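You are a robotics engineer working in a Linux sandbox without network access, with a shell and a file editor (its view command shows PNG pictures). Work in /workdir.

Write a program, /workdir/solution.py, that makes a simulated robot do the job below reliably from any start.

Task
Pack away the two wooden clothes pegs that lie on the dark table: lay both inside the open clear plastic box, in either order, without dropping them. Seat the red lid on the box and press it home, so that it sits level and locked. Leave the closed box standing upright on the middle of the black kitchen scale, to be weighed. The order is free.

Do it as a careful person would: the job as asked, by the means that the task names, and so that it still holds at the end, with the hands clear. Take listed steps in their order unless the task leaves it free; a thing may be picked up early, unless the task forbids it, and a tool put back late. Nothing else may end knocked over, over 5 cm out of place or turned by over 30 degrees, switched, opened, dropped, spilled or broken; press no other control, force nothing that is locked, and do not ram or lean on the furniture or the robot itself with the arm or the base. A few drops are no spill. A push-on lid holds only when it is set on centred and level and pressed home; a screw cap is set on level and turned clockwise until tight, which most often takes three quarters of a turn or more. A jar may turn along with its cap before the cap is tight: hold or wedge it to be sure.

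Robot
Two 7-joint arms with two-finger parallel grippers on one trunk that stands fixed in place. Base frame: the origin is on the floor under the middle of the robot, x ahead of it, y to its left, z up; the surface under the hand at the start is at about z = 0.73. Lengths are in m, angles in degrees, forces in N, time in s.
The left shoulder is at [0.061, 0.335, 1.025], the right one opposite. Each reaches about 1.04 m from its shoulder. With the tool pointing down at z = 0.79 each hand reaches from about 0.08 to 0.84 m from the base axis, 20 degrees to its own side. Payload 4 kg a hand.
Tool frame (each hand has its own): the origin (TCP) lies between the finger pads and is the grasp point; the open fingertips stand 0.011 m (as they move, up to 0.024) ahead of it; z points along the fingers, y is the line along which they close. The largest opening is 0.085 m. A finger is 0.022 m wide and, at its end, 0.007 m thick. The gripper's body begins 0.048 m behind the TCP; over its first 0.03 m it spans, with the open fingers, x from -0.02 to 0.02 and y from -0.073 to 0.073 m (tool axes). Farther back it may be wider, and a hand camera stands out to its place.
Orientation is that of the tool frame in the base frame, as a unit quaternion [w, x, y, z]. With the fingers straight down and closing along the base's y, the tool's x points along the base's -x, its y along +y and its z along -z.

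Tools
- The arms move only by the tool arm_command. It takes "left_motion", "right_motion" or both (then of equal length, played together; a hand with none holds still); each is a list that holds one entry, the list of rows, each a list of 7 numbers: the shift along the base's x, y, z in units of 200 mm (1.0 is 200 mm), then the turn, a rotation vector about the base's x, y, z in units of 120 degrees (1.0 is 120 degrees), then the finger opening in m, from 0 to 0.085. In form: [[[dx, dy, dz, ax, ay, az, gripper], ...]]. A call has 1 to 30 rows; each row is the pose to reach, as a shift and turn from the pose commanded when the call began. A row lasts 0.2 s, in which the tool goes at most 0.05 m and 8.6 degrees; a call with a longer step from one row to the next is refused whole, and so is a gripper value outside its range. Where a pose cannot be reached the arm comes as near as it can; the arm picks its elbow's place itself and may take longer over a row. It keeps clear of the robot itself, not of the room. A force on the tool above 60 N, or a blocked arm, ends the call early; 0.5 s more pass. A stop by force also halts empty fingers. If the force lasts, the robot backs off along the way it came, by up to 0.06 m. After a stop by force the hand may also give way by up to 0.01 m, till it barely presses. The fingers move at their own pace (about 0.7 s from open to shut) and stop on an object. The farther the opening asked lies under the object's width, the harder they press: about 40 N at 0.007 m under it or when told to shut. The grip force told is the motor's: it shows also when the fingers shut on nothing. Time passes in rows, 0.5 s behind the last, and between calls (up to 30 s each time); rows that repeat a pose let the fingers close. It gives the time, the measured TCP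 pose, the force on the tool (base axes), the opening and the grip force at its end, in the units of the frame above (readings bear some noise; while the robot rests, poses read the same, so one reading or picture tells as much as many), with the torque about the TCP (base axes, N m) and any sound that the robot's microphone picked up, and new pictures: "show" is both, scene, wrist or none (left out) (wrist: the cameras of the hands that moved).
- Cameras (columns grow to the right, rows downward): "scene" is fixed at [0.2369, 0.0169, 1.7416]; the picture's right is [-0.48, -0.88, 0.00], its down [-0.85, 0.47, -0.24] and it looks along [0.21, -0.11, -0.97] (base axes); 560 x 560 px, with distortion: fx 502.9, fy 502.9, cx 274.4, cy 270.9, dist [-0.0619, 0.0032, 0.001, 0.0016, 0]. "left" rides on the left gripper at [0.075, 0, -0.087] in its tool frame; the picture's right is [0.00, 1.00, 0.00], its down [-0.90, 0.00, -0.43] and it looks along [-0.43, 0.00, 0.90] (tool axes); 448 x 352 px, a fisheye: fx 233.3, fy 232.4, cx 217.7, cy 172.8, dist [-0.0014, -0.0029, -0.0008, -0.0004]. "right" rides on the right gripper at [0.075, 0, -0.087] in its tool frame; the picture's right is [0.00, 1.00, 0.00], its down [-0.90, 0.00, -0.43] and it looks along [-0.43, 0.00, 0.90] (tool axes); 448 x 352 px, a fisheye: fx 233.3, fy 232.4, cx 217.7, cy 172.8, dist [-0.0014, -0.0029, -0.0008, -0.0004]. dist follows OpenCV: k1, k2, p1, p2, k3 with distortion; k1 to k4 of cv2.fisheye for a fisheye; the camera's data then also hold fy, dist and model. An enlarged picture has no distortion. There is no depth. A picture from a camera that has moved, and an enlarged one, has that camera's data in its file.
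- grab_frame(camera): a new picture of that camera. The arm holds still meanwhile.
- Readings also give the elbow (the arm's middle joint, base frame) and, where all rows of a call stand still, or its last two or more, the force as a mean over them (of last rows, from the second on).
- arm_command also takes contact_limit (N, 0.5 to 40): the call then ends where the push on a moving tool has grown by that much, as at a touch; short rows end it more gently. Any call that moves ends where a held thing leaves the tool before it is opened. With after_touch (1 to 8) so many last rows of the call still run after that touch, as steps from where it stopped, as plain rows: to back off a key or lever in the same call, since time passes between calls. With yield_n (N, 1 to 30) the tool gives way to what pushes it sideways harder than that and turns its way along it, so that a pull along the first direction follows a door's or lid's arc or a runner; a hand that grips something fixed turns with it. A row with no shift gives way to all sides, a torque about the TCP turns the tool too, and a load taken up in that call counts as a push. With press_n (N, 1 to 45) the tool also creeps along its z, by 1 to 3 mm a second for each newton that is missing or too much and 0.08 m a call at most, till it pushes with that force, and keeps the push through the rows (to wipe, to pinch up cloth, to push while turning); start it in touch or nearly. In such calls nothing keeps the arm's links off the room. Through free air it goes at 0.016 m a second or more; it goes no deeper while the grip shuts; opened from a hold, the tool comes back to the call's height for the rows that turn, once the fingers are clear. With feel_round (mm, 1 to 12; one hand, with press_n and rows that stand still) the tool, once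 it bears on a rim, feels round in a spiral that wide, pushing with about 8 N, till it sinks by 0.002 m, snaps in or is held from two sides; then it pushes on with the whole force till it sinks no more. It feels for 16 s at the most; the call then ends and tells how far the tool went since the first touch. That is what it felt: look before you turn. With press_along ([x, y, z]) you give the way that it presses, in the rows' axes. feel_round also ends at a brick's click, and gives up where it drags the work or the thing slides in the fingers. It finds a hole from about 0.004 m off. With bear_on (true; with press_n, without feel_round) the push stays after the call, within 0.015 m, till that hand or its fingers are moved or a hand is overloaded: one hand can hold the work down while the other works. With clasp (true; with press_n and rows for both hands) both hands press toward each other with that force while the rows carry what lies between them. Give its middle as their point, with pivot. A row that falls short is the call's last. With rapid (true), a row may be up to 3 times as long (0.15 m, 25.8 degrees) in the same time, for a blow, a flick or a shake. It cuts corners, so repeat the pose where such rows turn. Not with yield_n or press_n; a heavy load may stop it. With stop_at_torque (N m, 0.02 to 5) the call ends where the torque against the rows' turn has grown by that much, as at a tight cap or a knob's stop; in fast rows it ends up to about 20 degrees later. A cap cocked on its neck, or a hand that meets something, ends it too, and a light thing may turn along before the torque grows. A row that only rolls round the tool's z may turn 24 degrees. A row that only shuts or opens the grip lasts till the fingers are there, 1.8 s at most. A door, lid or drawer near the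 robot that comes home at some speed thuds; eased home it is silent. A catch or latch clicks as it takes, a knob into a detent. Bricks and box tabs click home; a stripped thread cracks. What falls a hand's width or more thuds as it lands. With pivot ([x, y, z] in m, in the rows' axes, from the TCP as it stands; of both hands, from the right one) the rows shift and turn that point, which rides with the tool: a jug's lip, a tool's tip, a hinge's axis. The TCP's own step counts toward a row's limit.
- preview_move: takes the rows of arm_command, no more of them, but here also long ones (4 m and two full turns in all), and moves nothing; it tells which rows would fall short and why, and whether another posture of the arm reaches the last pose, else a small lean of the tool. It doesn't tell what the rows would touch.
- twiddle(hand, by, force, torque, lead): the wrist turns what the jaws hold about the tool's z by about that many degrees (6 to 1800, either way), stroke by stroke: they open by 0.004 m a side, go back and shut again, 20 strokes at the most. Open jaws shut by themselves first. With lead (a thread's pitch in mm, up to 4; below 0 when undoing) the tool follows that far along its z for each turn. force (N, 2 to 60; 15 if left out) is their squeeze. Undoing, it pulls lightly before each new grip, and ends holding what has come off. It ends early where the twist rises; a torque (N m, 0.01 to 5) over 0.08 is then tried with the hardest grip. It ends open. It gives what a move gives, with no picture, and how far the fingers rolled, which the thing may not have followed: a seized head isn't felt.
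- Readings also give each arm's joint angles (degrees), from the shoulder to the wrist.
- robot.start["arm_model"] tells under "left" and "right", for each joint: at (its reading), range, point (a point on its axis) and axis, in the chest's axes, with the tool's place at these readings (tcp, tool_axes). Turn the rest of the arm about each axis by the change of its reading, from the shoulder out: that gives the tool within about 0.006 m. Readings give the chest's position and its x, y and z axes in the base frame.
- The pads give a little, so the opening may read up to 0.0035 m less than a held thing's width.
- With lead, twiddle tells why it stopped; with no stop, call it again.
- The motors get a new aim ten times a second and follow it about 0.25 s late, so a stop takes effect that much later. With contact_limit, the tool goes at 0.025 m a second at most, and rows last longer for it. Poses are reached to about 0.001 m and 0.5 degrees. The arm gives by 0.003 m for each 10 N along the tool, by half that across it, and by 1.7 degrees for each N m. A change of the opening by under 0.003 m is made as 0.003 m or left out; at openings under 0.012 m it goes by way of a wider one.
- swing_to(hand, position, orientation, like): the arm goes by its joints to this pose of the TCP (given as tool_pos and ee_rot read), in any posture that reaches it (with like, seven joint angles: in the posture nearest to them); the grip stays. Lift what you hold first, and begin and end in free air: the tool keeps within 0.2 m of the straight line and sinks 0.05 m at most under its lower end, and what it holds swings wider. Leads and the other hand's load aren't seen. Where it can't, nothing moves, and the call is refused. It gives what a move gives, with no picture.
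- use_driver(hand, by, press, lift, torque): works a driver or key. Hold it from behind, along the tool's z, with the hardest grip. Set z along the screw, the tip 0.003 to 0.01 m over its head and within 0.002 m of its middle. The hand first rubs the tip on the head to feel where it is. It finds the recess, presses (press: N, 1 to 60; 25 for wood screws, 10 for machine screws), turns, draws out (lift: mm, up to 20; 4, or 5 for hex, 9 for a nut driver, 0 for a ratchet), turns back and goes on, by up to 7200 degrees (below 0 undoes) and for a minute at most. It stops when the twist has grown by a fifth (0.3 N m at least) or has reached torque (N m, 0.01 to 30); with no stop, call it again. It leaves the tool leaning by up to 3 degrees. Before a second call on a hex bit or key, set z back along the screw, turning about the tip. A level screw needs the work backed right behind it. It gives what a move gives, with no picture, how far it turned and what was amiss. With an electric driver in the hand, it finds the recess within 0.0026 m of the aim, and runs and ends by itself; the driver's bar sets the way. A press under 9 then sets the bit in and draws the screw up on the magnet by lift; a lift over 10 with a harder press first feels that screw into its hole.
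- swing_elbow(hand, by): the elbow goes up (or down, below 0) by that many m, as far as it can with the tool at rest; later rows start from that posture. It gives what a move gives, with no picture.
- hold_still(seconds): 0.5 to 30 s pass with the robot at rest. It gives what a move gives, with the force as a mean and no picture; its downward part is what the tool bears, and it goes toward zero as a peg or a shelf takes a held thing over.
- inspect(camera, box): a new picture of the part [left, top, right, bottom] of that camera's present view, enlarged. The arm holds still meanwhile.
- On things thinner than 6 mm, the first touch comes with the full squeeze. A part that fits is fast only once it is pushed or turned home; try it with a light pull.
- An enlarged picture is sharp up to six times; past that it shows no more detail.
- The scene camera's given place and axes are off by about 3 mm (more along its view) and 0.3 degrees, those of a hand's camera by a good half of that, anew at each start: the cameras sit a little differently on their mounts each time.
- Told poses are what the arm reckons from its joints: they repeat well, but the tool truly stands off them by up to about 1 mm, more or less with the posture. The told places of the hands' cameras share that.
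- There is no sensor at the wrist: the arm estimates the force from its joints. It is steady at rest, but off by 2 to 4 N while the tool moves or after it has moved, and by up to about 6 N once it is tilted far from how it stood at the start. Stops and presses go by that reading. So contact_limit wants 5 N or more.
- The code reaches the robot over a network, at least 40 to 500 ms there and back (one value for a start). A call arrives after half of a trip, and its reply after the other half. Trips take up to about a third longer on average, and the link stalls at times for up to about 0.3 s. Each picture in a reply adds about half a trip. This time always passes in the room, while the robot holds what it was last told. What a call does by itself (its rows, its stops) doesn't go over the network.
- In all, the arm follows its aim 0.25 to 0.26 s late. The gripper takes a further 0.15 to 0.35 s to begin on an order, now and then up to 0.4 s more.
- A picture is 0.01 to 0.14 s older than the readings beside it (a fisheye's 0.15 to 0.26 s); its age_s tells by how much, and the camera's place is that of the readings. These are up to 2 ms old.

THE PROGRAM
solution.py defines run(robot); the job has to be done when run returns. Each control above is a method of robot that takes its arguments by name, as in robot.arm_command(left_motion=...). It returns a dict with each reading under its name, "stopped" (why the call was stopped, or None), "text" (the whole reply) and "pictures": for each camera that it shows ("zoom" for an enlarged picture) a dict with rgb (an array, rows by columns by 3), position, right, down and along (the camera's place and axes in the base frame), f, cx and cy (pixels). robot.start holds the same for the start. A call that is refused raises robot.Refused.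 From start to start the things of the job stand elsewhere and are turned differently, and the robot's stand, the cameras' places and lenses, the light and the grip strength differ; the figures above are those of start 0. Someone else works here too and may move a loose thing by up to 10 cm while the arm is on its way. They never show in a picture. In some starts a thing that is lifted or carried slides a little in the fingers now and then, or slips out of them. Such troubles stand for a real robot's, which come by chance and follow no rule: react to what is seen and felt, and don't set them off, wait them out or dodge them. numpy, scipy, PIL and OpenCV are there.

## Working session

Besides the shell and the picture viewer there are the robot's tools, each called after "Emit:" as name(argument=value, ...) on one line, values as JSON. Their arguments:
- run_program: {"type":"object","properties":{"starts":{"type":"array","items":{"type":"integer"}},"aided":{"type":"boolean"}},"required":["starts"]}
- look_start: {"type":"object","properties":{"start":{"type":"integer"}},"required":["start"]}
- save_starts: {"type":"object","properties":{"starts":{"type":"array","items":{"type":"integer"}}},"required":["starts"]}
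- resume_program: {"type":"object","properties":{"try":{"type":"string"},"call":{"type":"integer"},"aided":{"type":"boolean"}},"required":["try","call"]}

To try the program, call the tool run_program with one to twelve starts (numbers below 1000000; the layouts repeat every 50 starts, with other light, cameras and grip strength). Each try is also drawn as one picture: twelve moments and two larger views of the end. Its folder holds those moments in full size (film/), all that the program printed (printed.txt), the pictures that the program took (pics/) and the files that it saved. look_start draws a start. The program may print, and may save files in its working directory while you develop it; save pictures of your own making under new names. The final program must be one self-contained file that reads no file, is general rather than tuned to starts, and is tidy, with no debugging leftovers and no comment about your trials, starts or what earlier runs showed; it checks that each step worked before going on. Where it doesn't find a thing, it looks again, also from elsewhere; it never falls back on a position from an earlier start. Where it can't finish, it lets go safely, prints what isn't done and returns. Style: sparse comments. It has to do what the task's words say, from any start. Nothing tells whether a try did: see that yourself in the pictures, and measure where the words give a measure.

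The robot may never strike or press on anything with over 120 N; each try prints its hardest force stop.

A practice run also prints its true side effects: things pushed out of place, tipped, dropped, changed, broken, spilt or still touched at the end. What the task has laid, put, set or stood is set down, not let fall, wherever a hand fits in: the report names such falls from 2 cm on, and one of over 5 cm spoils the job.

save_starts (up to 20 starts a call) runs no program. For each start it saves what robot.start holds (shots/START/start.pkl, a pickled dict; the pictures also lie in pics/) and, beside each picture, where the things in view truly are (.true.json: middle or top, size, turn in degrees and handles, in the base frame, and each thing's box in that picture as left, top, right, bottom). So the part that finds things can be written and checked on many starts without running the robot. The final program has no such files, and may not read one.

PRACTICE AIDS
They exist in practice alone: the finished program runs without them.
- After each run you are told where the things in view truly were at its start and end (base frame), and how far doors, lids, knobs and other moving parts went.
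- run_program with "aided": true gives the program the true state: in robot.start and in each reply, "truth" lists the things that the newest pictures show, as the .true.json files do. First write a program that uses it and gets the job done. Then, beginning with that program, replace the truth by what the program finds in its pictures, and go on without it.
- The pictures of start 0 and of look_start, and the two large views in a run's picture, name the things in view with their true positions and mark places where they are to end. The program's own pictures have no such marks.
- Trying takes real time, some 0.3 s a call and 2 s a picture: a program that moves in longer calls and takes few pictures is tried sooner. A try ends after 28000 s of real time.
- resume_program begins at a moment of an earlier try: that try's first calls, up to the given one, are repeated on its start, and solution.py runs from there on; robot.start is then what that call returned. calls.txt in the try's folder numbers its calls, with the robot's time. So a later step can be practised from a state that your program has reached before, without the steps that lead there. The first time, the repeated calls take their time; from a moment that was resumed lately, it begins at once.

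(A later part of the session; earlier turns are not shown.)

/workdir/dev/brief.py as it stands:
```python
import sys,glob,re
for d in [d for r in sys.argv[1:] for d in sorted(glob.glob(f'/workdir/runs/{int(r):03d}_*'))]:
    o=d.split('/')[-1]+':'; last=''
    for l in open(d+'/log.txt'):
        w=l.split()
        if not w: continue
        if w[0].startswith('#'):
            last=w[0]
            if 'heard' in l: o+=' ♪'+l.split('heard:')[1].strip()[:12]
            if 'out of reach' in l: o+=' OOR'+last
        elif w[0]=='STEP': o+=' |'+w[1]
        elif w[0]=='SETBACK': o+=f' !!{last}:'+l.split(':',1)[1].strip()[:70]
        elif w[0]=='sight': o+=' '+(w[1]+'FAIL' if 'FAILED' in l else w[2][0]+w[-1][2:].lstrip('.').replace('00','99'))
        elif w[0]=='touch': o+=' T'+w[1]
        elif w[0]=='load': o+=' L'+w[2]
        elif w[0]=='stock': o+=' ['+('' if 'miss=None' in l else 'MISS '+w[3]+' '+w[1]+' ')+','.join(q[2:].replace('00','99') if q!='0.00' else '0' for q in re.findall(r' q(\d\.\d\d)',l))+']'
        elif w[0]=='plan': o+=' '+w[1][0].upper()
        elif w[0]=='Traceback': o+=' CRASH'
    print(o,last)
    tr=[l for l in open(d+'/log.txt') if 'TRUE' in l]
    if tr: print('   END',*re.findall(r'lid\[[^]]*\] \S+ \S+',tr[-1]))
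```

Emit:
run_program(starts=[7,8,9,10,12,13,14,15,23,24,27,39], aided=true)

```text
start 7: the program ran to its end; ended at 331 s after 148 calls; force stops 0; side effects: none; picture: runs/017_start7/film.png
truly, at the start (base frame, m): clothes peg middle [0.52, -0.067, 0.735], turned -102.0 degrees; kit box middle [0.412, -0.324, 0.76], turned 13.0 degrees; clothes peg middle [0.804, -0.086, 0.735], turned 98.0 degrees; kitchen scale pan top [0.546, 0.08, 0.748], turned -90.0 degrees; white spray button middle [0.562, -0.405, 0.839], slid to -0.0 (shut 0.0, open 0.005); white spray head middle [0.562, -0.405, 0.807], turned 70.0 degrees; pink spray button middle [0.632, -0.432, 0.837], slid to -0.0 (shut 0.0, open 0.005); kitchen scale middle [0.528, 0.08, 0.739], turned -90.0 degrees; pink spray head middle [0.632, -0.432, 0.805], turned -140.0 degrees; kitchen scale tare button middle [0.442, 0.025, 0.749], slid to -0.0 (shut 0.0, open 0.002); purple spray button middle [0.689, -0.423, 0.837], slid to -0.0 (shut 0.0, open 0.005); white-topped spray bottle middle [0.562, -0.405, 0.777], turned 70.0 degrees; dip tube of the white head middle [0.562, -0.401, 0.756], turned to -0.1 degrees (shut -32.0, open 32.0); purple spray head middle [0.689, -0.423, 0.805], turned -30.0 degrees; pink-topped spray bottle middle [0.632, -0.432, 0.776], turned -140.0 degrees; flip lid of the solution bottle middle [0.794, -0.439, 0.893], turned to -0.0 degrees (shut 0.0, open 150.0)
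truly, at the end (base frame, m): clothes peg middle [0.569, 0.082, 0.757], turned -135.0 degrees; kit box middle [0.549, 0.081, 0.778], turned -3.0 degrees; clothes peg middle [0.53, 0.086, 0.757], turned -137.0 degrees; kitchen scale pan top [0.546, 0.08, 0.748], turned -90.0 degrees; white spray button middle [0.562, -0.405, 0.839], slid to -0.0 (shut 0.0, open 0.005); white spray head middle [0.562, -0.405, 0.807], turned 70.0 degrees; pink spray button middle [0.632, -0.432, 0.837], slid to -0.0 (shut 0.0, open 0.005); white-topped spray bottle middle [0.562, -0.405, 0.777], turned 70.0 degrees; pink spray head middle [0.632, -0.432, 0.805], turned -140.0 degrees; blue spray button middle [0.648, 0.4, 0.837], slid to -0.0 (shut 0.0, open 0.005); blue spray head middle [0.648, 0.4, 0.805], turned 0.0 degrees; sponge middle [0.59, 0.57, 0.746]; pink-topped spray bottle middle [0.632, -0.432, 0.776], turned -140.0 degrees; purple spray button middle [0.689, -0.423, 0.837], slid to -0.0 (shut 0.0, open 0.005); purple spray head middle [0.689, -0.423, 0.805], turned -30.0 degrees; dip tube of the pink head middle [0.635, -0.43, 0.756], turned to -0.1 degrees (shut -32.0, open 32.0)
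truly, parts that move: white spray button slides from 0 (shut) to 5 (open) mm: -0 at the start, -0 to -0 on the way, -0 at the end; pink spray button slides from 0 (shut) to 5 (open) mm: -0 at the start, -0 to -0 on the way, -0 at the end; kitchen scale tare button slides from 0 (shut) to 2 (open) mm: -0 at the start, -0 to -0 on the way, -0 at the end; purple spray button slides from 0 (shut) to 5 (open) mm: -0 at the start, -0 to -0 on the way, -0 at the end; dip tube of the white head turns from -32 (shut) to 32 (open) degrees: -0.1 at the start, -0.1 to -0.1 on the way, -0.1 at the end; flip lid of the solution bottle turns from 0 (shut) to 150 (open) degrees: -0 at the start, -0 to -0 on the way, -0 at the end; blue spray button slides from 0 (shut) to 5 (open) mm: -0 at the start, -0 to -0 on the way, -0 at the end; green spray button slides from 0 (shut) to 5 (open) mm: -0 at the start, -0 to -0 on the way, -0 at the end
Setback: a thing is not where it was
Done.

start 8: the program ran to its end; ended at 397 s after 198 calls; force stops 0; side effects: none; picture: runs/017_start8/film.png
truly, at the start (base frame, m): clothes peg middle [0.645, -0.195, 0.735], turned 93.0 degrees; kit box middle [0.525, -0.181, 0.76], turned 48.0 degrees; clothes peg middle [0.766, -0.183, 0.735], turned -29.0 degrees; kitchen scale pan top [0.552, 0.03, 0.748], turned -90.0 degrees; white spray button middle [0.612, -0.455, 0.839], slid to -0.0 (shut 0.0, open 0.005); white spray head middle [0.612, -0.455, 0.807], turned 70.0 degrees; white-topped spray bottle middle [0.612, -0.455, 0.777], turned 70.0 degrees; pink spray button middle [0.682, -0.482, 0.837], slid to -0.0 (shut 0.0, open 0.005); pink spray head middle [0.682, -0.482, 0.805], turned -140.0 degrees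; kitchen scale tare button middle [0.448, -0.025, 0.749], slid to -0.0 (shut 0.0, open 0.002); kitchen scale middle [0.534, 0.03, 0.739], turned -90.0 degrees; purple spray button middle [0.739, -0.473, 0.837], slid to -0.0 (shut 0.0, open 0.005); pink-topped spray bottle middle [0.682, -0.482, 0.776], turned -140.0 degrees; purple spray head middle [0.739, -0.473, 0.805], turned -30.0 degrees; lid middle [0.36, 0.23, 0.738], turned 180.0 degrees; purple-topped spray bottle middle [0.739, -0.473, 0.776], turned -30.0 degrees
truly, at the end (base frame, m): clothes peg middle [0.573, 0.032, 0.757], turned -132.0 degrees; kit box middle [0.552, 0.029, 0.778], turned 0.0 degrees; clothes peg middle [0.531, 0.031, 0.757], turned 52.0 degrees; kitchen scale pan top [0.552, 0.03, 0.748], turned -90.0 degrees; white spray button middle [0.612, -0.455, 0.839], slid to -0.0 (shut 0.0, open 0.005); white spray head middle [0.612, -0.455, 0.807], turned 70.0 degrees; white-topped spray bottle middle [0.612, -0.455, 0.777], turned 70.0 degrees; dip tube of the white head middle [0.612, -0.451, 0.756], turned to -0.1 degrees (shut -32.0, open 32.0); pink spray button middle [0.682, -0.482, 0.837], slid to -0.0 (shut 0.0, open 0.005); blue spray button middle [0.654, 0.35, 0.837], slid to -0.0 (shut 0.0, open 0.005); pink spray head middle [0.682, -0.482, 0.805], turned -140.0 degrees; blue spray head middle [0.654, 0.35, 0.805], turned 0.0 degrees; sponge middle [0.64, 0.52, 0.746]; pink-topped spray bottle middle [0.682, -0.482, 0.776], turned -140.0 degrees; blue-topped spray bottle middle [0.654, 0.35, 0.776], turned 0.0 degrees; purple spray button middle [0.739, -0.473, 0.837], slid to -0.0 (shut 0.0, open 0.005)
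truly, parts that move: white spray button slides from 0 (shut) to 5 (open) mm: -0 at the start, -0 to -0 on the way, -0 at the end; pink spray button slides from 0 (shut) to 5 (open) mm: -0 at the start, -0 to -0 on the way, -0 at the end; kitchen scale tare button slides from 0 (shut) to 2 (open) mm: -0 at the start, -0 to -0 on the way, -0 at the end; purple spray button slides from 0 (shut) to 5 (open) mm: -0 at the start, -0 to -0 on the way, -0 at the end; blue spray button slides from 0 (shut) to 5 (open) mm: -0 at the start, -0 to -0 on the way, -0 at the end; flip lid of the solution bottle turns from 0 (shut) to 150 (open) degrees: -0 at the start, -0 to -0 on the way, -0 at the end; green spray button slides from 0 (shut) to 5 (open) mm: -0 at the start, -0 to -0 on the way, -0 at the end; dip tube of the white head turns from -32 (shut) to 32 (open) degrees: -0.1 at the start, -0.1 to -0.1 on the way, -0.1 at the end
Setback: the left hand is empty
Setback: the lid is not home
Done.

start 9: the program ran to its end; ended at 309 s after 142 calls; force stops 0; side effects: none; picture: runs/017_start9/film.png
truly, at the start (base frame, m): clothes peg middle [0.811, -0.082, 0.735], turned 63.0 degrees; kit box middle [0.496, -0.239, 0.76], turned 77.0 degrees; clothes peg middle [0.647, -0.091, 0.735], turned -155.0 degrees; kitchen scale pan top [0.457, -0.02, 0.748], turned -90.0 degrees; kitchen scale middle [0.439, -0.02, 0.739], turned -90.0 degrees; kitchen scale tare button middle [0.353, -0.075, 0.749], slid to -0.0 (shut 0.0, open 0.002); lid middle [0.36, 0.18, 0.738], turned 180.0 degrees; white spray button middle [0.612, -0.505, 0.839], slid to -0.0 (shut 0.0, open 0.005); white spray head middle [0.612, -0.505, 0.807], turned 70.0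 degrees; blue spray button middle [0.559, 0.3, 0.837], slid to -0.0 (shut 0.0, open 0.005); white-topped spray bottle middle [0.612, -0.505, 0.777], turned 70.0 degrees; blue spray head middle [0.559, 0.3, 0.805], turned 0.0 degrees; pink spray button middle [0.682, -0.532, 0.837], slid to -0.0 (shut 0.0, open 0.005); pink spray head middle [0.682, -0.532, 0.805], turned -140.0 degrees; blue-topped spray bottle middle [0.559, 0.3, 0.776], turned 0.0 degrees; purple spray button middle [0.739, -0.523, 0.837], slid to -0.0 (shut 0.0, open 0.005)
truly, at the end (base frame, m): clothes peg middle [0.44, -0.015, 0.757], turned 47.0 degrees; kit box middle [0.458, -0.016, 0.778], turned -1.0 degrees; clothes peg middle [0.476, -0.017, 0.757], turned -133.0 degrees; kitchen scale pan top [0.457, -0.02, 0.748], turned -90.0 degrees; white spray button middle [0.612, -0.505, 0.839], slid to -0.0 (shut 0.0, open 0.005); white spray head middle [0.612, -0.505, 0.807], turned 70.0 degrees; blue spray button middle [0.559, 0.3, 0.837], slid to -0.0 (shut 0.0, open 0.005); blue spray head middle [0.559, 0.3, 0.805], turned 0.0 degrees; white-topped spray bottle middle [0.612, -0.505, 0.777], turned 70.0 degrees; dip tube of the white head middle [0.612, -0.501, 0.756], turned to -0.1 degrees (shut -32.0, open 32.0); pink spray button middle [0.682, -0.532, 0.837], slid to -0.0 (shut 0.0, open 0.005); blue-topped spray bottle middle [0.559, 0.3, 0.776], turned 0.0 degrees; pink spray head middle [0.682, -0.532, 0.805], turned -140.0 degrees; sponge middle [0.64, 0.47, 0.746]; green spray button middle [0.669, 0.32, 0.839], slid to -0.0 (shut 0.0, open 0.005); green spray head middle [0.669, 0.32, 0.807], turned -120.0 degrees
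truly, parts that move: kitchen scale tare button slides from 0 (shut) to 2 (open) mm: -0 at the start, -0 to -0 on the way, -0 at the end; white spray button slides from 0 (shut) to 5 (open) mm: -0 at the start, -0 to -0 on the way, -0 at the end; blue spray button slides from 0 (shut) to 5 (open) mm: -0 at the start, -0 to -0 on the way, -0 at the end; pink spray button slides from 0 (shut) to 5 (open) mm: -0 at the start, -0 to -0 on the way, -0 at the end; purple spray button slides from 0 (shut) to 5 (open) mm: -0 at the start, -0 to -0 on the way, -0 at the end; green spray button slides from 0 (shut) to 5 (open) mm: -0 at the start, -0 to -0 on the way, -0 at the end; dip tube of the white head turns from -32 (shut) to 32 (open) degrees: -0.1 at the start, -0.1 to -0.1 on the way, -0.1 at the end; dip tube of the green head turns from -32 (shut) to 32 (open) degrees: -0.1 at the start, -0.1 to -0.1 on the way, -0.1 at the end
Done.

start 10: the program ran to its end; ended at 292 s after 137 calls; force stops 0; side effects: none; picture: runs/017_start10/film.png
truly, at the start (base frame, m): clothes peg middle [0.622, -0.105, 0.735], turned -171.0 degrees; kit box middle [0.455, -0.228, 0.76], turned -116.0 degrees; clothes peg middle [0.579, -0.222, 0.735], turned 76.0 degrees; kitchen scale pan top [0.635, 0.03, 0.748], turned -90.0 degrees; white spray button middle [0.662, -0.455, 0.839], slid to -0.0 (shut 0.0, open 0.005); white spray head middle [0.662, -0.455, 0.807], turned 70.0 degrees; kitchen scale tare button middle [0.531, -0.025, 0.749], slid to -0.0 (shut 0.0, open 0.002); kitchen scale middle [0.617, 0.03, 0.739], turned -90.0 degrees; white-topped spray bottle middle [0.662, -0.455, 0.777], turned 70.0 degrees; pink spray button middle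 [0.732, -0.482, 0.837], slid to -0.0 (shut 0.0, open 0.005); pink spray head middle [0.732, -0.482, 0.805], turned -140.0 degrees; lid middle [0.41, 0.23, 0.738], turned 180.0 degrees; pink-topped spray bottle middle [0.732, -0.482, 0.776], turned -140.0 degrees; purple spray button middle [0.789, -0.473, 0.837], slid to -0.0 (shut 0.0, open 0.005); purple spray head middle [0.789, -0.473, 0.805], turned -30.0 degrees; blue spray button middle [0.737, 0.35, 0.837], slid to -0.0 (shut 0.0, open 0.005)
truly, at the end (base frame, m): clothes peg middle [0.619, 0.034, 0.757], turned -133.0 degrees; kit box middle [0.638, 0.031, 0.778], turned 178.0 degrees; clothes peg middle [0.655, 0.031, 0.757], turned 46.0 degrees; kitchen scale pan top [0.635, 0.03, 0.748], turned -90.0 degrees; white spray button middle [0.662, -0.455, 0.839], slid to -0.0 (shut 0.0, open 0.005); white spray head middle [0.662, -0.455, 0.807], turned 70.0 degrees; white-topped spray bottle middle [0.662, -0.455, 0.777], turned 70.0 degrees; dip tube of the white head middle [0.662, -0.451, 0.756], turned to -0.1 degrees (shut -32.0, open 32.0); pink spray button middle [0.732, -0.482, 0.837], slid to -0.0 (shut 0.0, open 0.005); pink spray head middle [0.732, -0.482, 0.805], turned -140.0 degrees
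truly, parts that move: white spray button slides from 0 (shut) to 5 (open) mm: -0 at the start, -0 to -0 on the way, -0 at the end; kitchen scale tare button slides from 0 (shut) to 2 (open) mm: -0 at the start, -0 to -0 on the way, -0 at the end; pink spray button slides from 0 (shut) to 5 (open) mm: -0 at the start, -0 to -0 on the way, -0 at the end; purple spray button slides from 0 (shut) to 5 (open) mm: -0 at the start, -0 to -0 on the way, -0 at the end; blue spray button slides from 0 (shut) to 5 (open) mm: -0 at the start, -0 to -0 on the way, -0 at the end; dip tube of the white head turns from -32 (shut) to 32 (open) degrees: -0.1 at the start, -0.1 to -0.1 on the way, -0.1 at the end; green spray button slides from 0 (shut) to 5 (open) mm: -0 at the start, -0 to -0 on the way, -0 at the end; dip tube of the green head turns from -32 (shut) to 32 (open) degrees: -0.1 at the start, -0.1 to -0.1 on the way, -0.1 at the end
Setback: a thing is not where it was
Done.

start 12: the program ran to its end; ended at 327 s after 133 calls; force stops 0; side effects: none; picture: runs/017_start12/film.png
truly, at the start (base frame, m): clothes peg middle [0.751, 0.069, 0.735], turned 48.0 degrees; kit box middle [0.443, -0.29, 0.76], turned 142.0 degrees; clothes peg middle [0.573, -0.243, 0.735], turned -68.0 degrees; kitchen scale pan top [0.568, -0.001, 0.748], turned -90.0 degrees; white spray button middle [0.662, -0.455, 0.839], slid to -0.0 (shut 0.0, open 0.005); white spray head middle [0.662, -0.455, 0.807], turned 70.0 degrees; sponge middle [0.69, 0.52, 0.746]; blue spray button middle [0.67, 0.319, 0.837], slid to -0.0 (shut 0.0, open 0.005); blue spray head middle [0.67, 0.319, 0.805], turned 0.0 degrees; white-topped spray bottle middle [0.662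, -0.455, 0.777], turned 70.0 degrees; kitchen scale tare button middle [0.464, -0.056, 0.749], slid to -0.0 (shut 0.0, open 0.002); blue-topped spray bottle middle [0.67, 0.319, 0.776], turned 0.0 degrees; pink spray button middle [0.732, -0.482, 0.837], slid to -0.0 (shut 0.0, open 0.005); pink spray head middle [0.732, -0.482, 0.805], turned -140.0 degrees; green spray button middle [0.78, 0.339, 0.839], slid to -0.0 (shut 0.0, open 0.005); green spray head middle [0.78, 0.339, 0.807], turned -120.0 degrees
truly, at the end (base frame, m): clothes peg middle [0.582, -0.002, 0.757], turned 43.0 degrees; kit box middle [0.568, 0.001, 0.778], turned 177.0 degrees; clothes peg middle [0.551, 0.005, 0.757], turned 45.0 degrees; kitchen scale pan top [0.568, -0.001, 0.748], turned -90.0 degrees; white spray button middle [0.662, -0.455, 0.839], slid to -0.0 (shut 0.0, open 0.005); white spray head middle [0.662, -0.455, 0.807], turned 70.0 degrees; white-topped spray bottle middle [0.662, -0.455, 0.777], turned 70.0 degrees; dip tube of the white head middle [0.662, -0.451, 0.756], turned to -0.1 degrees (shut -32.0, open 32.0); blue spray button middle [0.67, 0.319, 0.837], slid to -0.0 (shut 0.0, open 0.005); blue spray head middle [0.67, 0.319, 0.805], turned 0.0 degrees; pink spray button middle [0.732, -0.482, 0.837], slid to -0.0 (shut 0.0, open 0.005); pink spray head middle [0.732, -0.482, 0.805], turned -140.0 degrees
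truly, parts that move: white spray button slides from 0 (shut) to 5 (open) mm: -0 at the start, -0 to -0 on the way, -0 at the end; blue spray button slides from 0 (shut) to 5 (open) mm: -0 at the start, -0 to -0 on the way, -0 at the end; kitchen scale tare button slides from 0 (shut) to 2 (open) mm: -0 at the start, -0 to -0 on the way, -0 at the end; pink spray button slides from 0 (shut) to 5 (open) mm: -0 at the start, -0 to -0 on the way, -0 at the end; green spray button slides from 0 (shut) to 5 (open) mm: -0 at the start, -0 to -0 on the way, -0 at the end; purple spray button slides from 0 (shut) to 5 (open) mm: -0 at the start, -0 to -0 on the way, -0 at the end; dip tube of the white head turns from -32 (shut) to 32 (open) degrees: -0.1 at the start, -0.1 to -0.1 on the way, -0.1 at the end; dip tube of the green head turns from -32 (shut) to 32 (open) degrees: -0.1 at the start, -0.1 to -0.1 on the way, -0.1 at the end
Setback: a thing is not where it was
Done.

start 13: the program ran to its end; ended at 331 s after 155 calls; force stops 0; side effects: none; picture: runs/017_start13/film.png
truly, at the start (base frame, m): clothes peg middle [0.643, 0.08, 0.735], turned 134.0 degrees; kit box middle [0.697, -0.153, 0.76], turned 21.0 degrees; clothes peg middle [0.809, 0.051, 0.735], turned 37.0 degrees; kitchen scale pan top [0.477, 0.08, 0.748], turned -90.0 degrees; blue spray button middle [0.579, 0.4, 0.837], slid to -0.0 (shut 0.0, open 0.005); blue spray head middle [0.579, 0.4, 0.805], turned 0.0 degrees; lid middle [0.36, 0.28, 0.738], turned 180.0 degrees; white spray button middle [0.612, -0.405, 0.839], slid to -0.0 (shut 0.0, open 0.005); blue-topped spray bottle middle [0.579, 0.4, 0.776], turned 0.0 degrees; white spray head middle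 [0.612, -0.405, 0.807], turned 70.0 degrees; green spray button middle [0.689, 0.42, 0.839], slid to -0.0 (shut 0.0, open 0.005); kitchen scale middle [0.459, 0.08, 0.739], turned -90.0 degrees; green spray head middle [0.689, 0.42, 0.807], turned -120.0 degrees; pink spray button middle [0.682, -0.432, 0.837], slid to -0.0 (shut 0.0, open 0.005); white-topped spray bottle middle [0.612, -0.405, 0.777], turned 70.0 degrees; kitchen scale tare button middle [0.373, 0.025, 0.749], slid to -0.0 (shut 0.0, open 0.002)
truly, at the end (base frame, m): clothes peg middle [0.458, 0.085, 0.757], turned -133.0 degrees; kit box middle [0.477, 0.082, 0.778], turned 0.0 degrees; clothes peg middle [0.495, 0.082, 0.757], turned 48.0 degrees; kitchen scale pan top [0.477, 0.08, 0.748], turned -90.0 degrees; blue spray button middle [0.579, 0.4, 0.837], slid to -0.0 (shut 0.0, open 0.005); white spray button middle [0.612, -0.405, 0.839], slid to -0.0 (shut 0.0, open 0.005); blue spray head middle [0.579, 0.4, 0.805], turned 0.0 degrees; white spray head middle [0.612, -0.405, 0.807], turned 70.0 degrees; blue-topped spray bottle middle [0.579, 0.4, 0.776], turned 0.0 degrees; white-topped spray bottle middle [0.612, -0.405, 0.777], turned 70.0 degrees; dip tube of the white head middle [0.612, -0.401, 0.756], turned to -0.1 degrees (shut -32.0, open 32.0); pink spray button middle [0.682, -0.432, 0.837], slid to -0.0 (shut 0.0, open 0.005); pink spray head middle [0.682, -0.432, 0.805], turned -140.0 degrees; green spray button middle [0.689, 0.42, 0.839], slid to -0.0 (shut 0.0, open 0.005); green spray head middle [0.689, 0.42, 0.807], turned -120.0 degrees; sponge middle [0.64, 0.57, 0.746]
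truly, parts that move: blue spray button slides from 0 (shut) to 5 (open) mm: -0 at the start, -0 to -0 on the way, -0 at the end; white spray button slides from 0 (shut) to 5 (open) mm: -0 at the start, -0 to -0 on the way, -0 at the end; green spray button slides from 0 (shut) to 5 (open) mm: -0 at the start, -0 to -0 on the way, -0 at the end; pink spray button slides from 0 (shut) to 5 (open) mm: -0 at the start, -0 to -0 on the way, -0 at the end; kitchen scale tare button slides from 0 (shut) to 2 (open) mm: -0 at the start, -0 to -0 on the way, -0 at the end; dip tube of the white head turns from -32 (shut) to 32 (open) degrees: -0.1 at the start, -0.1 to -0.1 on the way, -0.1 at the end; purple spray button slides from 0 (shut) to 5 (open) mm: -0 at the start, -0 to -0 on the way, -0 at the end; dip tube of the green head turns from -32 (shut) to 32 (open) degrees: -0.1 at the start, -0.1 to -0.1 on the way, -0.1 at the end
Setback: a thing is not where it was
Done.

start 14: the program ran to its end; ended at 286 s after 141 calls; force stops 0; side effects: white sprayer tipped; white sprayer was pushed out of place; picture: runs/017_start14/film.png
truly, at the start (base frame, m): clothes peg middle [0.873, 0.059, 0.735], turned 34.0 degrees; kit box middle [0.569, -0.146, 0.76], turned -90.0 degrees; clothes peg middle [0.588, -0.349, 0.735], turned 19.0 degrees; kitchen scale pan top [0.482, 0.08, 0.748], turned -90.0 degrees; white spray button middle [0.612, -0.405, 0.839], slid to -0.0 (shut 0.0, open 0.005); white spray head middle [0.612, -0.405, 0.807], turned 70.0 degrees; kitchen scale middle [0.464, 0.08, 0.739], turned -90.0 degrees; kitchen scale tare button middle [0.378, 0.025, 0.749], slid to -0.0 (shut 0.0, open 0.002); pink spray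 button middle [0.682, -0.432, 0.837], slid to -0.0 (shut 0.0, open 0.005); white-topped spray bottle middle [0.612, -0.405, 0.777], turned 70.0 degrees; pink spray head middle [0.682, -0.432, 0.805], turned -140.0 degrees; lid middle [0.36, 0.28, 0.738], turned 180.0 degrees; blue spray button middle [0.584, 0.4, 0.837], slid to -0.0 (shut 0.0, open 0.005); purple spray button middle [0.739, -0.423, 0.837], slid to -0.0 (shut 0.0, open 0.005); blue spray head middle [0.584, 0.4, 0.805], turned 0.0 degrees; purple spray head middle [0.739, -0.423, 0.805], turned -30.0 degrees
truly, at the end (base frame, m): clothes peg middle [0.464, 0.083, 0.757], turned 48.0 degrees; kit box middle [0.482, 0.082, 0.778], turned 180.0 degrees; clothes peg middle [0.501, 0.083, 0.757], turned 48.0 degrees; kitchen scale pan top [0.482, 0.08, 0.748], turned -90.0 degrees; blue spray button middle [0.584, 0.4, 0.837], slid to -0.0 (shut 0.0, open 0.005); blue spray head middle [0.584, 0.4, 0.805], turned 0.0 degrees; blue-topped spray bottle middle [0.584, 0.4, 0.776], turned 0.0 degrees; pink spray button middle [0.683, -0.431, 0.837], slid to -0.0 (shut 0.0, open 0.005); pink spray head middle [0.683, -0.431, 0.805], turned -141.0 degrees; green spray button middle [0.694, 0.42, 0.839], slid to -0.0 (shut 0.0, open 0.005); white spray head middle [0.633, -0.499, 0.749], turned -12.0 degrees; white-topped spray bottle middle [0.64, -0.469, 0.749], turned -12.0 degrees; white spray button middle [0.626, -0.53, 0.749], slid to -0.0 (shut 0.0, open 0.005); green spray head middle [0.694, 0.42, 0.807], turned -120.0 degrees; dip tube of the white head middle [0.648, -0.45, 0.75], turned to -0.0 degrees (shut -32.0, open 32.0); sponge middle [0.64, 0.57, 0.746]
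truly, parts that move: white spray button slides from 0 (shut) to 5 (open) mm: -0 at the start, -0 to -0 on the way, -0 at the end; kitchen scale tare button slides from 0 (shut) to 2 (open) mm: -0 at the start, -0 to -0 on the way, -0 at the end; pink spray button slides from 0 (shut) to 5 (open) mm: -0 at the start, -0 to -0 on the way, -0 at the end; blue spray button slides from 0 (shut) to 5 (open) mm: -0 at the start, -0 to -0 on the way, -0 at the end; purple spray button slides from 0 (shut) to 5 (open) mm: -0 at the start, -0 to -0 on the way, -0 at the end; green spray button slides from 0 (shut) to 5 (open) mm: -0 at the start, -0 to -0 on the way, -0 at the end; dip tube of the white head turns from -32 (shut) to 32 (open) degrees: -0.1 at the start, -1.1 to -0 on the way, -0 at the end; dip tube of the blue head turns from -32 (shut) to 32 (open) degrees: -0.1 at the start, -0.1 to -0.1 on the way, -0.1 at the end
Done.

start 15: the program ran to its end; ended at 285 s after 132 calls; force stops 0; side effects: none; picture: runs/017_start15/film.png
truly, at the start (base frame, m): clothes peg middle [0.647, -0.209, 0.735], turned -111.0 degrees; kit box middle [0.427, -0.147, 0.76], turned 4.0 degrees; clothes peg middle [0.581, -0.318, 0.735], turned 12.0 degrees; kitchen scale pan top [0.424, 0.03, 0.748], turned -90.0 degrees; white spray button middle [0.612, -0.455, 0.839], slid to -0.0 (shut 0.0, open 0.005); white spray head middle [0.612, -0.455, 0.807], turned 70.0 degrees; blue spray button middle [0.526, 0.35, 0.837], slid to -0.0 (shut 0.0, open 0.005); blue spray head middle [0.526, 0.35, 0.805], turned 0.0 degrees; kitchen scale middle [0.406, 0.03, 0.739], turned -90.0 degrees; white-topped spray bottle middle [0.612, -0.455, 0.777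], turned 70.0 degrees; pink spray button middle [0.682, -0.482, 0.837], slid to -0.0 (shut 0.0, open 0.005); lid middle [0.36, 0.23, 0.738], turned 180.0 degrees; pink spray head middle [0.682, -0.482, 0.805], turned -140.0 degrees; kitchen scale tare button middle [0.32, -0.025, 0.749], slid to -0.0 (shut 0.0, open 0.002); green spray button middle [0.636, 0.37, 0.839], slid to -0.0 (shut 0.0, open 0.005); blue-topped spray bottle middle [0.526, 0.35, 0.776], turned 0.0 degrees
truly, at the end (base frame, m): clothes peg middle [0.445, 0.033, 0.757], turned -137.0 degrees; kit box middle [0.424, 0.034, 0.778], turned -5.0 degrees; clothes peg middle [0.406, 0.037, 0.757], turned 45.0 degrees; kitchen scale pan top [0.424, 0.03, 0.748], turned -90.0 degrees; blue spray button middle [0.526, 0.35, 0.837], slid to -0.0 (shut 0.0, open 0.005); blue spray head middle [0.526, 0.35, 0.805], turned 0.0 degrees; white spray button middle [0.612, -0.455, 0.839], slid to -0.0 (shut 0.0, open 0.005); white spray head middle [0.612, -0.455, 0.807], turned 70.0 degrees; blue-topped spray bottle middle [0.526, 0.35, 0.776], turned 0.0 degrees; green spray button middle [0.636, 0.37, 0.839], slid to -0.0 (shut 0.0, open 0.005); white-topped spray bottle middle [0.612, -0.455, 0.777], turned 70.0 degrees; green spray head middle [0.636, 0.37, 0.807], turned -120.0 degrees; dip tube of the white head middle [0.612, -0.451, 0.756], turned to -0.1 degrees (shut -32.0, open 32.0); pink spray button middle [0.682, -0.482, 0.837], slid to -0.0 (shut 0.0, open 0.005); pink spray head middle [0.682, -0.482, 0.805], turned -140.0 degrees; green-topped spray bottle middle [0.636, 0.37, 0.777], turned -120.0 degrees
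truly, parts that move: white spray button slides from 0 (shut) to 5 (open) mm: -0 at the start, -0 to -0 on the way, -0 at the end; blue spray button slides from 0 (shut) to 5 (open) mm: -0 at the start, -0 to -0 on the way, -0 at the end; pink spray button slides from 0 (shut) to 5 (open) mm: -0 at the start, -0 to -0 on the way, -0 at the end; kitchen scale tare button slides from 0 (shut) to 2 (open) mm: -0 at the start, -0 to -0 on the way, -0 at the end; green spray button slides from 0 (shut) to 5 (open) mm: -0 at the start, -0 to -0 on the way, -0 at the end; purple spray button slides from 0 (shut) to 5 (open) mm: -0 at the start, -0 to -0 on the way, -0 at the end; dip tube of the white head turns from -32 (shut) to 32 (open) degrees: -0.1 at the start, -0.1 to -0.1 on the way, -0.1 at the end; dip tube of the green head turns from -32 (shut) to 32 (open) degrees: -0.1 at the start, -0.1 to -0.1 on the way, -0.1 at the end
Done.

start 23: the program ran to its end; ended at 364 s after 168 calls; force stops 0; side effects: none; picture: runs/017_start23/film.png
truly, at the start (base frame, m): clothes peg middle [0.872, -0.059, 0.735], turned 19.0 degrees; kit box middle [0.481, -0.263, 0.76], turned 52.0 degrees; clothes peg middle [0.947, -0.258, 0.735], turned 92.0 degrees; kitchen scale pan top [0.568, 0.11, 0.748], turned -90.0 degrees; kitchen scale tare button middle [0.464, 0.055, 0.749], slid to -0.0 (shut 0.0, open 0.002); kitchen scale middle [0.55, 0.11, 0.739], turned -90.0 degrees; white spray button middle [0.662, -0.405, 0.839], slid to -0.0 (shut 0.0, open 0.005); white spray head middle [0.662, -0.405, 0.807], turned 70.0 degrees; lid middle [0.41, 0.28, 0.738], turned 180.0 degrees; white-topped spray bottle middle [0.662, -0.405, 0.777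], turned 70.0 degrees; pink spray button middle [0.732, -0.432, 0.837], slid to -0.0 (shut 0.0, open 0.005); pink spray head middle [0.732, -0.432, 0.805], turned -140.0 degrees
truly, at the end (base frame, m): clothes peg middle [0.554, 0.112, 0.757], turned 45.0 degrees; kit box middle [0.571, 0.111, 0.778], turned -3.0 degrees; clothes peg middle [0.589, 0.111, 0.757], turned -135.0 degrees; kitchen scale pan top [0.568, 0.11, 0.748], turned -90.0 degrees; white spray button middle [0.662, -0.405, 0.839], slid to -0.0 (shut 0.0, open 0.005); white spray head middle [0.662, -0.405, 0.807], turned 70.0 degrees; blue spray button middle [0.67, 0.43, 0.837], slid to -0.0 (shut 0.0, open 0.005); blue spray head middle [0.67, 0.43, 0.805], turned 0.0 degrees; white-topped spray bottle middle [0.662, -0.405, 0.777], turned 70.0 degrees; dip tube of the white head middle [0.662, -0.401, 0.756], turned to -0.1 degrees (shut -32.0, open 32.0); blue-topped spray bottle middle [0.67, 0.43, 0.776], turned 0.0 degrees; pink spray button middle [0.732, -0.432, 0.837], slid to -0.0 (shut 0.0, open 0.005); pink spray head middle [0.732, -0.432, 0.805], turned -140.0 degrees
truly, parts that move: kitchen scale tare button slides from 0 (shut) to 2 (open) mm: -0 at the start, -0 to -0 on the way, -0 at the end; white spray button slides from 0 (shut) to 5 (open) mm: -0 at the start, -0 to -0 on the way, -0 at the end; pink spray button slides from 0 (shut) to 5 (open) mm: -0 at the start, -0 to -0 on the way, -0 at the end; blue spray button slides from 0 (shut) to 5 (open) mm: -0 at the start, -0 to -0 on the way, -0 at the end; green spray button slides from 0 (shut) to 5 (open) mm: -0 at the start, -0 to -0 on the way, -0 at the end; dip tube of the white head turns from -32 (shut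) to 32 (open) degrees: -0.1 at the start, -0.1 to -0.1 on the way, -0.1 at the end; dip tube of the pink head turns from -32 (shut) to 32 (open) degrees: -0.1 at the start, -0.1 to -0.1 on the way, -0.1 at the end; purple spray button slides from 0 (shut) to 5 (open) mm: -0 at the start, -0 to -0 on the way, -0 at the end
Setback: a thing is not where it was
Done.

start 24: the program ran to its end; ended at 319 s after 156 calls; force stops 0; side effects: none; picture: runs/017_start24/film.png
truly, at the start (base frame, m): clothes peg middle [0.814, -0.117, 0.735], turned -173.0 degrees; kit box middle [0.607, -0.238, 0.76], turned -156.0 degrees; clothes peg middle [0.971, -0.193, 0.735], turned -74.0 degrees; kitchen scale pan top [0.645, -0.02, 0.748], turned -90.0 degrees; white spray button middle [0.662, -0.505, 0.839], slid to -0.0 (shut 0.0, open 0.005); lid middle [0.41, 0.18, 0.738], turned 180.0 degrees; white spray head middle [0.662, -0.505, 0.807], turned 70.0 degrees; kitchen scale tare button middle [0.541, -0.075, 0.749], slid to -0.0 (shut 0.0, open 0.002); white-topped spray bottle middle [0.662, -0.505, 0.777], turned 70.0 degrees; pink spray button middle [0.732, -0.532, 0.837], slid to -0.0 (shut 0.0, open 0.005); kitchen scale middle [0.627, -0.02, 0.739], turned -90.0 degrees; pink spray head middle [0.732, -0.532, 0.805], turned -140.0 degrees; purple spray button middle [0.789, -0.523, 0.837], slid to -0.0 (shut 0.0, open 0.005); pink-topped spray bottle middle [0.732, -0.532, 0.776], turned -140.0 degrees; purple spray head middle [0.789, -0.523, 0.805], turned -30.0 degrees; purple-topped spray bottle middle [0.789, -0.523, 0.776], turned -30.0 degrees
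truly, at the end (base frame, m): clothes peg middle [0.632, -0.005, 0.757], turned -132.0 degrees; kit box middle [0.649, -0.007, 0.778], turned 176.0 degrees; clothes peg middle [0.669, -0.009, 0.757], turned 44.0 degrees; kitchen scale pan top [0.645, -0.02, 0.748], turned -90.0 degrees; white spray button middle [0.662, -0.505, 0.839], slid to -0.0 (shut 0.0, open 0.005); white spray head middle [0.662, -0.505, 0.807], turned 70.0 degrees; white-topped spray bottle middle [0.662, -0.505, 0.777], turned 70.0 degrees; dip tube of the white head middle [0.662, -0.501, 0.756], turned to -0.1 degrees (shut -32.0, open 32.0); pink spray button middle [0.732, -0.532, 0.837], slid to -0.0 (shut 0.0, open 0.005)
truly, parts that move: white spray button slides from 0 (shut) to 5 (open) mm: -0 at the start, -0 to -0 on the way, -0 at the end; kitchen scale tare button slides from 0 (shut) to 2 (open) mm: -0 at the start, -0 to -0 on the way, -0 at the end; pink spray button slides from 0 (shut) to 5 (open) mm: -0 at the start, -0 to -0 on the way, -0 at the end; purple spray button slides from 0 (shut) to 5 (open) mm: -0 at the start, -0 to -0 on the way, -0 at the end; blue spray button slides from 0 (shut) to 5 (open) mm: -0 at the start, -0 to -0 on the way, -0 at the end; green spray button slides from 0 (shut) to 5 (open) mm: -0 at the start, -0 to -0 on the way, -0 at the end; dip tube of the white head turns from -32 (shut) to 32 (open) degrees: -0.1 at the start, -0.1 to -0.1 on the way, -0.1 at the end; dip tube of the green head turns from -32 (shut) to 32 (open) degrees: -0.1 at the start, -0.1 to -0.1 on the way, -0.1 at the end
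Done.

start 27: the program ran to its end; ended at 501 s after 195 calls; force stops 0; side effects: none; picture: runs/017_start27/film.png
truly, at the start (base frame, m): clothes peg middle [0.768, 0.008, 0.735], turned -62.0 degrees; kit box middle [0.456, -0.214, 0.76], turned 137.0 degrees; clothes peg middle [0.925, -0.095, 0.735], turned -67.0 degrees; kitchen scale pan top [0.512, 0.08, 0.748], turned -90.0 degrees; white spray button middle [0.662, -0.405, 0.839], slid to -0.0 (shut 0.0, open 0.005); white spray head middle [0.662, -0.405, 0.807], turned 70.0 degrees; kitchen scale middle [0.494, 0.08, 0.739], turned -90.0 degrees; kitchen scale tare button middle [0.408, 0.025, 0.749], slid to -0.0 (shut 0.0, open 0.002); lid middle [0.41, 0.28, 0.738], turned 180.0 degrees; white-topped spray bottle middle [0.662, -0.405, 0.777], turned 70.0 degrees; pink spray button middle [0.732, -0.432, 0.837], slid to -0.0 (shut 0.0, open 0.005); pink spray head middle [0.732, -0.432, 0.805], turned -140.0 degrees; blue spray button middle [0.614, 0.4, 0.837], slid to -0.0 (shut 0.0, open 0.005); blue spray head middle [0.614, 0.4, 0.805], turned 0.0 degrees; purple spray button middle [0.789, -0.423, 0.837], slid to -0.0 (shut 0.0, open 0.005); pink-topped spray bottle middle [0.732, -0.432, 0.776], turned -140.0 degrees
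truly, at the end (base frame, m): clothes peg middle [0.494, 0.085, 0.757], turned -132.0 degrees; kit box middle [0.512, 0.085, 0.778], turned -180.0 degrees; clothes peg middle [0.531, 0.086, 0.757], turned 48.0 degrees; kitchen scale pan top [0.512, 0.08, 0.748], turned -90.0 degrees; blue spray button middle [0.614, 0.4, 0.837], slid to -0.0 (shut 0.0, open 0.005); blue spray head middle [0.614, 0.4, 0.805], turned 0.0 degrees; white spray button middle [0.662, -0.405, 0.839], slid to -0.0 (shut 0.0, open 0.005); white spray head middle [0.662, -0.405, 0.807], turned 70.0 degrees; blue-topped spray bottle middle [0.614, 0.4, 0.776], turned 0.0 degrees; white-topped spray bottle middle [0.662, -0.405, 0.777], turned 70.0 degrees; dip tube of the white head middle [0.662, -0.401, 0.756], turned to -0.1 degrees (shut -32.0, open 32.0); pink spray button middle [0.732, -0.432, 0.837], slid to -0.0 (shut 0.0, open 0.005); green spray button middle [0.724, 0.42, 0.839], slid to -0.0 (shut 0.0, open 0.005); pink spray head middle [0.732, -0.432, 0.805], turned -140.0 degrees; green spray head middle [0.724, 0.42, 0.807], turned -120.0 degrees
truly, parts that move: white spray button slides from 0 (shut) to 5 (open) mm: -0 at the start, -0 to -0 on the way, -0 at the end; kitchen scale tare button slides from 0 (shut) to 2 (open) mm: -0 at the start, -0 to -0 on the way, -0 at the end; pink spray button slides from 0 (shut) to 5 (open) mm: -0 at the start, -0 to -0 on the way, -0 at the end; blue spray button slides from 0 (shut) to 5 (open) mm: -0 at the start, -0 to -0 on the way, -0 at the end; purple spray button slides from 0 (shut) to 5 (open) mm: -0 at the start, -0 to -0 on the way, -0 at the end; green spray button slides from 0 (shut) to 5 (open) mm: -0 at the start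, -0 to -0 on the way, -0 at the end; dip tube of the white head turns from -32 (shut) to 32 (open) degrees: -0.1 at the start, -0.1 to -0.1 on the way, -0.1 at the end; dip tube of the green head turns from -32 (shut) to 32 (open) degrees: -0.1 at the start, -0.1 to -0.1 on the way, -0.1 at the end
Setback: a thing is not where it was
Setback: the right hand is empty
Setback: the right hand is empty
Done.

start 39: the program ran to its end; ended at 334 s after 140 calls; force stops 0; side effects: none; picture: runs/017_start39/film.png
truly, at the start (base frame, m): clothes peg middle [0.766, -0.008, 0.735], turned -143.0 degrees; kit box middle [0.758, -0.354, 0.76], turned 31.0 degrees; clothes peg middle [0.624, -0.24, 0.735], turned 20.0 degrees; kitchen scale pan top [0.551, 0.03, 0.748], turned -90.0 degrees; white spray button middle [0.562, -0.455, 0.839], slid to -0.0 (shut 0.0, open 0.005); white spray head middle [0.562, -0.455, 0.807], turned 70.0 degrees; pink spray button middle [0.632, -0.482, 0.837], slid to -0.0 (shut 0.0, open 0.005); pink spray head middle [0.632, -0.482, 0.805], turned -140.0 degrees; purple spray button middle [0.689, -0.473, 0.837], slid to -0.0 (shut 0.0, open 0.005); white-topped spray bottle middle [0.562, -0.455, 0.777], turned 70.0 degrees; sponge middle [0.59, 0.52, 0.746]; purple spray head middle [0.689, -0.473, 0.805], turned -30.0 degrees; blue spray button middle [0.653, 0.35, 0.837], slid to -0.0 (shut 0.0, open 0.005); pink-topped spray bottle middle [0.632, -0.482, 0.776], turned -140.0 degrees; blue spray head middle [0.653, 0.35, 0.805], turned 0.0 degrees; flip lid of the solution bottle middle [0.794, -0.489, 0.893], turned to -0.0 degrees (shut 0.0, open 150.0)
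truly, at the end (base frame, m): clothes peg middle [0.535, 0.033, 0.757], turned -131.0 degrees; kit box middle [0.552, 0.031, 0.778], turned -1.0 degrees; clothes peg middle [0.571, 0.03, 0.757], turned 47.0 degrees; kitchen scale pan top [0.551, 0.03, 0.748], turned -90.0 degrees; white spray button middle [0.562, -0.455, 0.839], slid to -0.0 (shut 0.0, open 0.005); white spray head middle [0.562, -0.455, 0.807], turned 70.0 degrees; white-topped spray bottle middle [0.562, -0.455, 0.777], turned 70.0 degrees; pink spray button middle [0.632, -0.482, 0.837], slid to -0.0 (shut 0.0, open 0.005); pink spray head middle [0.632, -0.482, 0.805], turned -140.0 degrees; sponge middle [0.59, 0.52, 0.746]; pink-topped spray bottle middle [0.632, -0.482, 0.776], turned -140.0 degrees; purple spray button middle [0.689, -0.473, 0.837], slid to -0.0 (shut 0.0, open 0.005); purple spray head middle [0.689, -0.473, 0.805], turned -30.0 degrees; blue spray head middle [0.653, 0.35, 0.805], turned 0.0 degrees; dip tube of the pink head middle [0.635, -0.48, 0.756], turned to -0.1 degrees (shut -32.0, open 32.0); purple-topped spray bottle middle [0.689, -0.473, 0.776], turned -30.0 degrees
truly, parts that move: white spray button slides from 0 (shut) to 5 (open) mm: -0 at the start, -0 to -0 on the way, -0 at the end; pink spray button slides from 0 (shut) to 5 (open) mm: -0 at the start, -0 to -0 on the way, -0 at the end; purple spray button slides from 0 (shut) to 5 (open) mm: -0 at the start, -0 to -0 on the way, -0 at the end; blue spray button slides from 0 (shut) to 5 (open) mm: -0 at the start, -0 to -0 on the way, -0 at the end; flip lid of the solution bottle turns from 0 (shut) to 150 (open) degrees: -0 at the start, -0 to -0 on the way, -0 at the end; kitchen scale tare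 button slides from 0 (shut) to 2 (open) mm: -0 at the start, -0 to -0 on the way, -0 at the end; dip tube of the white head turns from -32 (shut) to 32 (open) degrees: -0.1 at the start, -0.1 to -0.1 on the way, -0.1 at the end; green spray button slides from 0 (shut) to 5 (open) mm: -0 at the start, -0 to -0 on the way, -0 at the end
Done.
```

```bash
cd /workdir; python3 dev/brief.py 17 | grep -E "start(8|14|24|27):"; echo; grep -A40 "STEP seat_lid" runs/017_start8/log.txt | sed -E 's/J\[[^]]*\] E\[[^]]*\]//; s/peg\[[^]]*\] y\S+ t0//g' | cut -c1-210 | sed -n 14,42p
```

```text
017_start14: [82,99,99,88,84] |calibrate s84 s83 s82 s81 [83,99,97,87,80] |place_box R b99 b98 b99 b68 T0.2 [80,78,99,88,81] |pack_peg R p99 p95 p94 R T0.1 [77,76,97,87,80] |pack_peg R p98 p96 p88 b99 T-0.8 b94 L0.97 [78,75,99,81] |pack_peg R p99 p94 p88 b92 T-1.2 b95 L1.98 [77,77,99] |seat_lid L l99 l99 T-0.1 l99 l82 b90 l83 T-0.1 [63,99] |press_lid l99 l97 T-0.2 ♪snap [59,99] |None #140
017_start24: [82,99,99,91,88] |calibrate s88 s82 s83 s82 [78,99,99,90,88] |place_box R b99 b91 b99 b68 T0.4 [73,86,99,91,87] |pack_peg R p99 p99 p96 R T0.3 [74,87,99,86,82] |pack_peg R p99 p99 p99 R T-0.1 [75,89,99,83,81] |pack_peg R p98 p95 p91 b98 T-1.1 b92 L1.16 [75,89,99,80] |pack_peg R p99 p96 p89 b92 T-1.3 b91 L2.07 [74,90,99] |seat_lid L l99 l99 T1.9 l99 l83 b85 l82 T-0.8 ♪snap [66,99] |press_lid l99 l97 T-0.2 [65,99] |None #155
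017_start27: [89,95,99,81,78] |calibrate s86 s80 s78 s84 [90,95,99,83,78] |place_box R b92 b92 b91 b71 T0.5 [86,93,99,82,78] |pack_peg R p94 v15FAIL !!#44:a thing is not where it was [85,93,99,79,78] |pack_peg L p96 p92 p93 L T-0.5 [82,93,99,83,79] |pack_peg R p95 p95 p91 !!#76:the right hand is empty [85,93,99,87,79] |pack_peg R p95 p93 p92 !!#90:the right hand is empty [85,92,99,84,79] |pack_peg R p96 p93 p93 R T0.4 [84,93,99,79,77] |pack_peg R p96 p94 p88 b99 T2.4 b93 L1.07 [83,92,99,77] |pack_peg R p96 p91 p86 b92 T-1.1 b93 L2.03 [85,93,99] |seat_lid L l99 l99 T-0.1 l99 l83 b90 l83 T-0.9 [72,99] |press_lid l99 l96 T-0.4 ♪snap [71,99] |None #194
017_start8: [73,87,96,91,89] |calibrate s83 s80 s80 s81 [78,88,92,93,91] |place_box R b99 b94 b99 b72 T0.1 [72,85,94,93,91] |pack_peg R p91 p87 p88 b99 T6.9 b91 L0.92 [75,85,90,89] |pack_peg R p89 p92 p85 b96 T-0.8 b95 L1.89 [73,86,94] |seat_lid L l99 l99 T0.2 l99 l82 b90 l83 !!#107:the left hand is empty [72,91] |press_lid l99 !!#114:the lid is not home [70,94] |remove_lid L l99 l99 T0.7 l99 T0.5 [77,85,94] |count_pegs b98 L1.67 [80,85,94] |seat_lid L l99 l99 T0.1 l99 l82 b90 l83 T0.3 [71,95] |press_lid l99 l96 T0.2 ♪snap [69,96] |place_box L l99 l99 T-0.8 l99 l85 T-0.2 [67,97] |None #197

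  #95 t202.5 l n1 [0.3607, 0.1864, 0.7674] [0.0 -0.0 0.0] F[-1  1  1] w0.0381 
     TRUE  box[0.552, 0.032, 0.778] y-1.0 t0  lid[0.36, 0.23, 0.738] y180.0 t0
   sight v28 lid [0.3604 0.2294 0.7286] y-0.2 t1.0 q1.00
      => [0.3604 0.2296 0.7288] y-0.3 t0.0 q1.00
  #98 t205.8 l n3 [0.3606, 0.1863, 0.7675] [0.0 -0.0 0.2] F[-1  0  1] w0.0121 
  #99 t209.6 l n16 [0.5538, 0.0951, 0.8586] [-1.9 0.2 0.0] F[-3  0 -1] w0.0121 
     TRUE  box[0.552, 0.032, 0.778] y-1.0 t0  lid[0.556, 0.138, 0.83] y178.0 t0
   sight v29 lid [0.5556 0.1375 0.8206] y-2.2 t1.1 q0.82
   sight v29 box [0.5527 0.0313 0.7468] y-1.4 t0.6 q0.90
      => [0.5524 0.0319 0.7474] y-1.6 t0.0 q0.90
  #102 t213.1 l n6 [0.5521, -0.0106, 0.8584] [-1.3 -0.2 0.6] F[-1  0  1] w0.0121 
     TRUE  box[0.552, 0.032, 0.778] y-1.0 t0  lid[0.552, 0.032, 0.831] y179.0 t1
   sight v30 lid [0.552  0.0314 0.8218] y-1.5 t0.4 q0.83
  #105 t219.7 l n22 [0.5524, -0.0093, 0.843] [-1.3 -0.1 2.5] F[-2 -2  3] w0.0121 
  #106 t220.4 l n1 [0.5523, -0.0071, 0.8426] [-1.3 -0.0 0.9] F[-1 -2  4] w0.0121 
  #107 t222.8 l n14 [0.5519, -0.0079, 0.8339] [-1.3 -0.6 0.6] F[ 0 -1  2] w0.0  stopped in row 8 (left hand): the held thing left the tool; the commanded pose is now the measured one
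SETBACK <run_path>.Setback: the left hand is empty
  #108 t223.8 l n3 [0.5523, -0.0084, 0.8724] [-1.3 -0.5 0.5] F[-2  1 -1] w0.0  stopped in row 3 (left hand): the held thing left the tool; the commanded pose is now the measured one
  #109 t228.1 l n18 [0.3493, 0.5103, 1.05] [0.1 -0.1 0.1] F[-2 -1  0] w0.0 
     TRUE  box[0.553, 0.045, 0.778] y-1.0 t0 
 stock v31 miss=None scale [0.5339 0.0293 0.73  ] y0.0 t0.0 q0.72 box [0.5529 0.0257 0.748 ] y-1.2 t0.0 lid [0.5529 0.0257 0.8   ] y-1.2 t0.0 q0.91 pegs [] packed 2
STEP press_lid
  #111 t234.3 l n15 [0.5542, 0.0552, 0.9304] [-91.5 -0.2 -0.2] F[-3  0  1] w0.0849 
     TRUE  box[0.553, 0.045, 0.778] y-1.0 t0  lid[0.553, 0.025, 0.812] y179.0 t13
   sight v32 lid [0.5533 0.0268 0.8041] y-1.2 t11.3 q1.00
      => [0.5533 0.0268 0.8041] y-1.2 t11.3 q1.00
  #114 t236.9 l n3 [0.554, 0.0555, 0.9903] [-91.5 -0.0 0.0] F[-2  0 -1] w0.0849 
SETBACK <run_path>.Setback: the lid is not home
--
```

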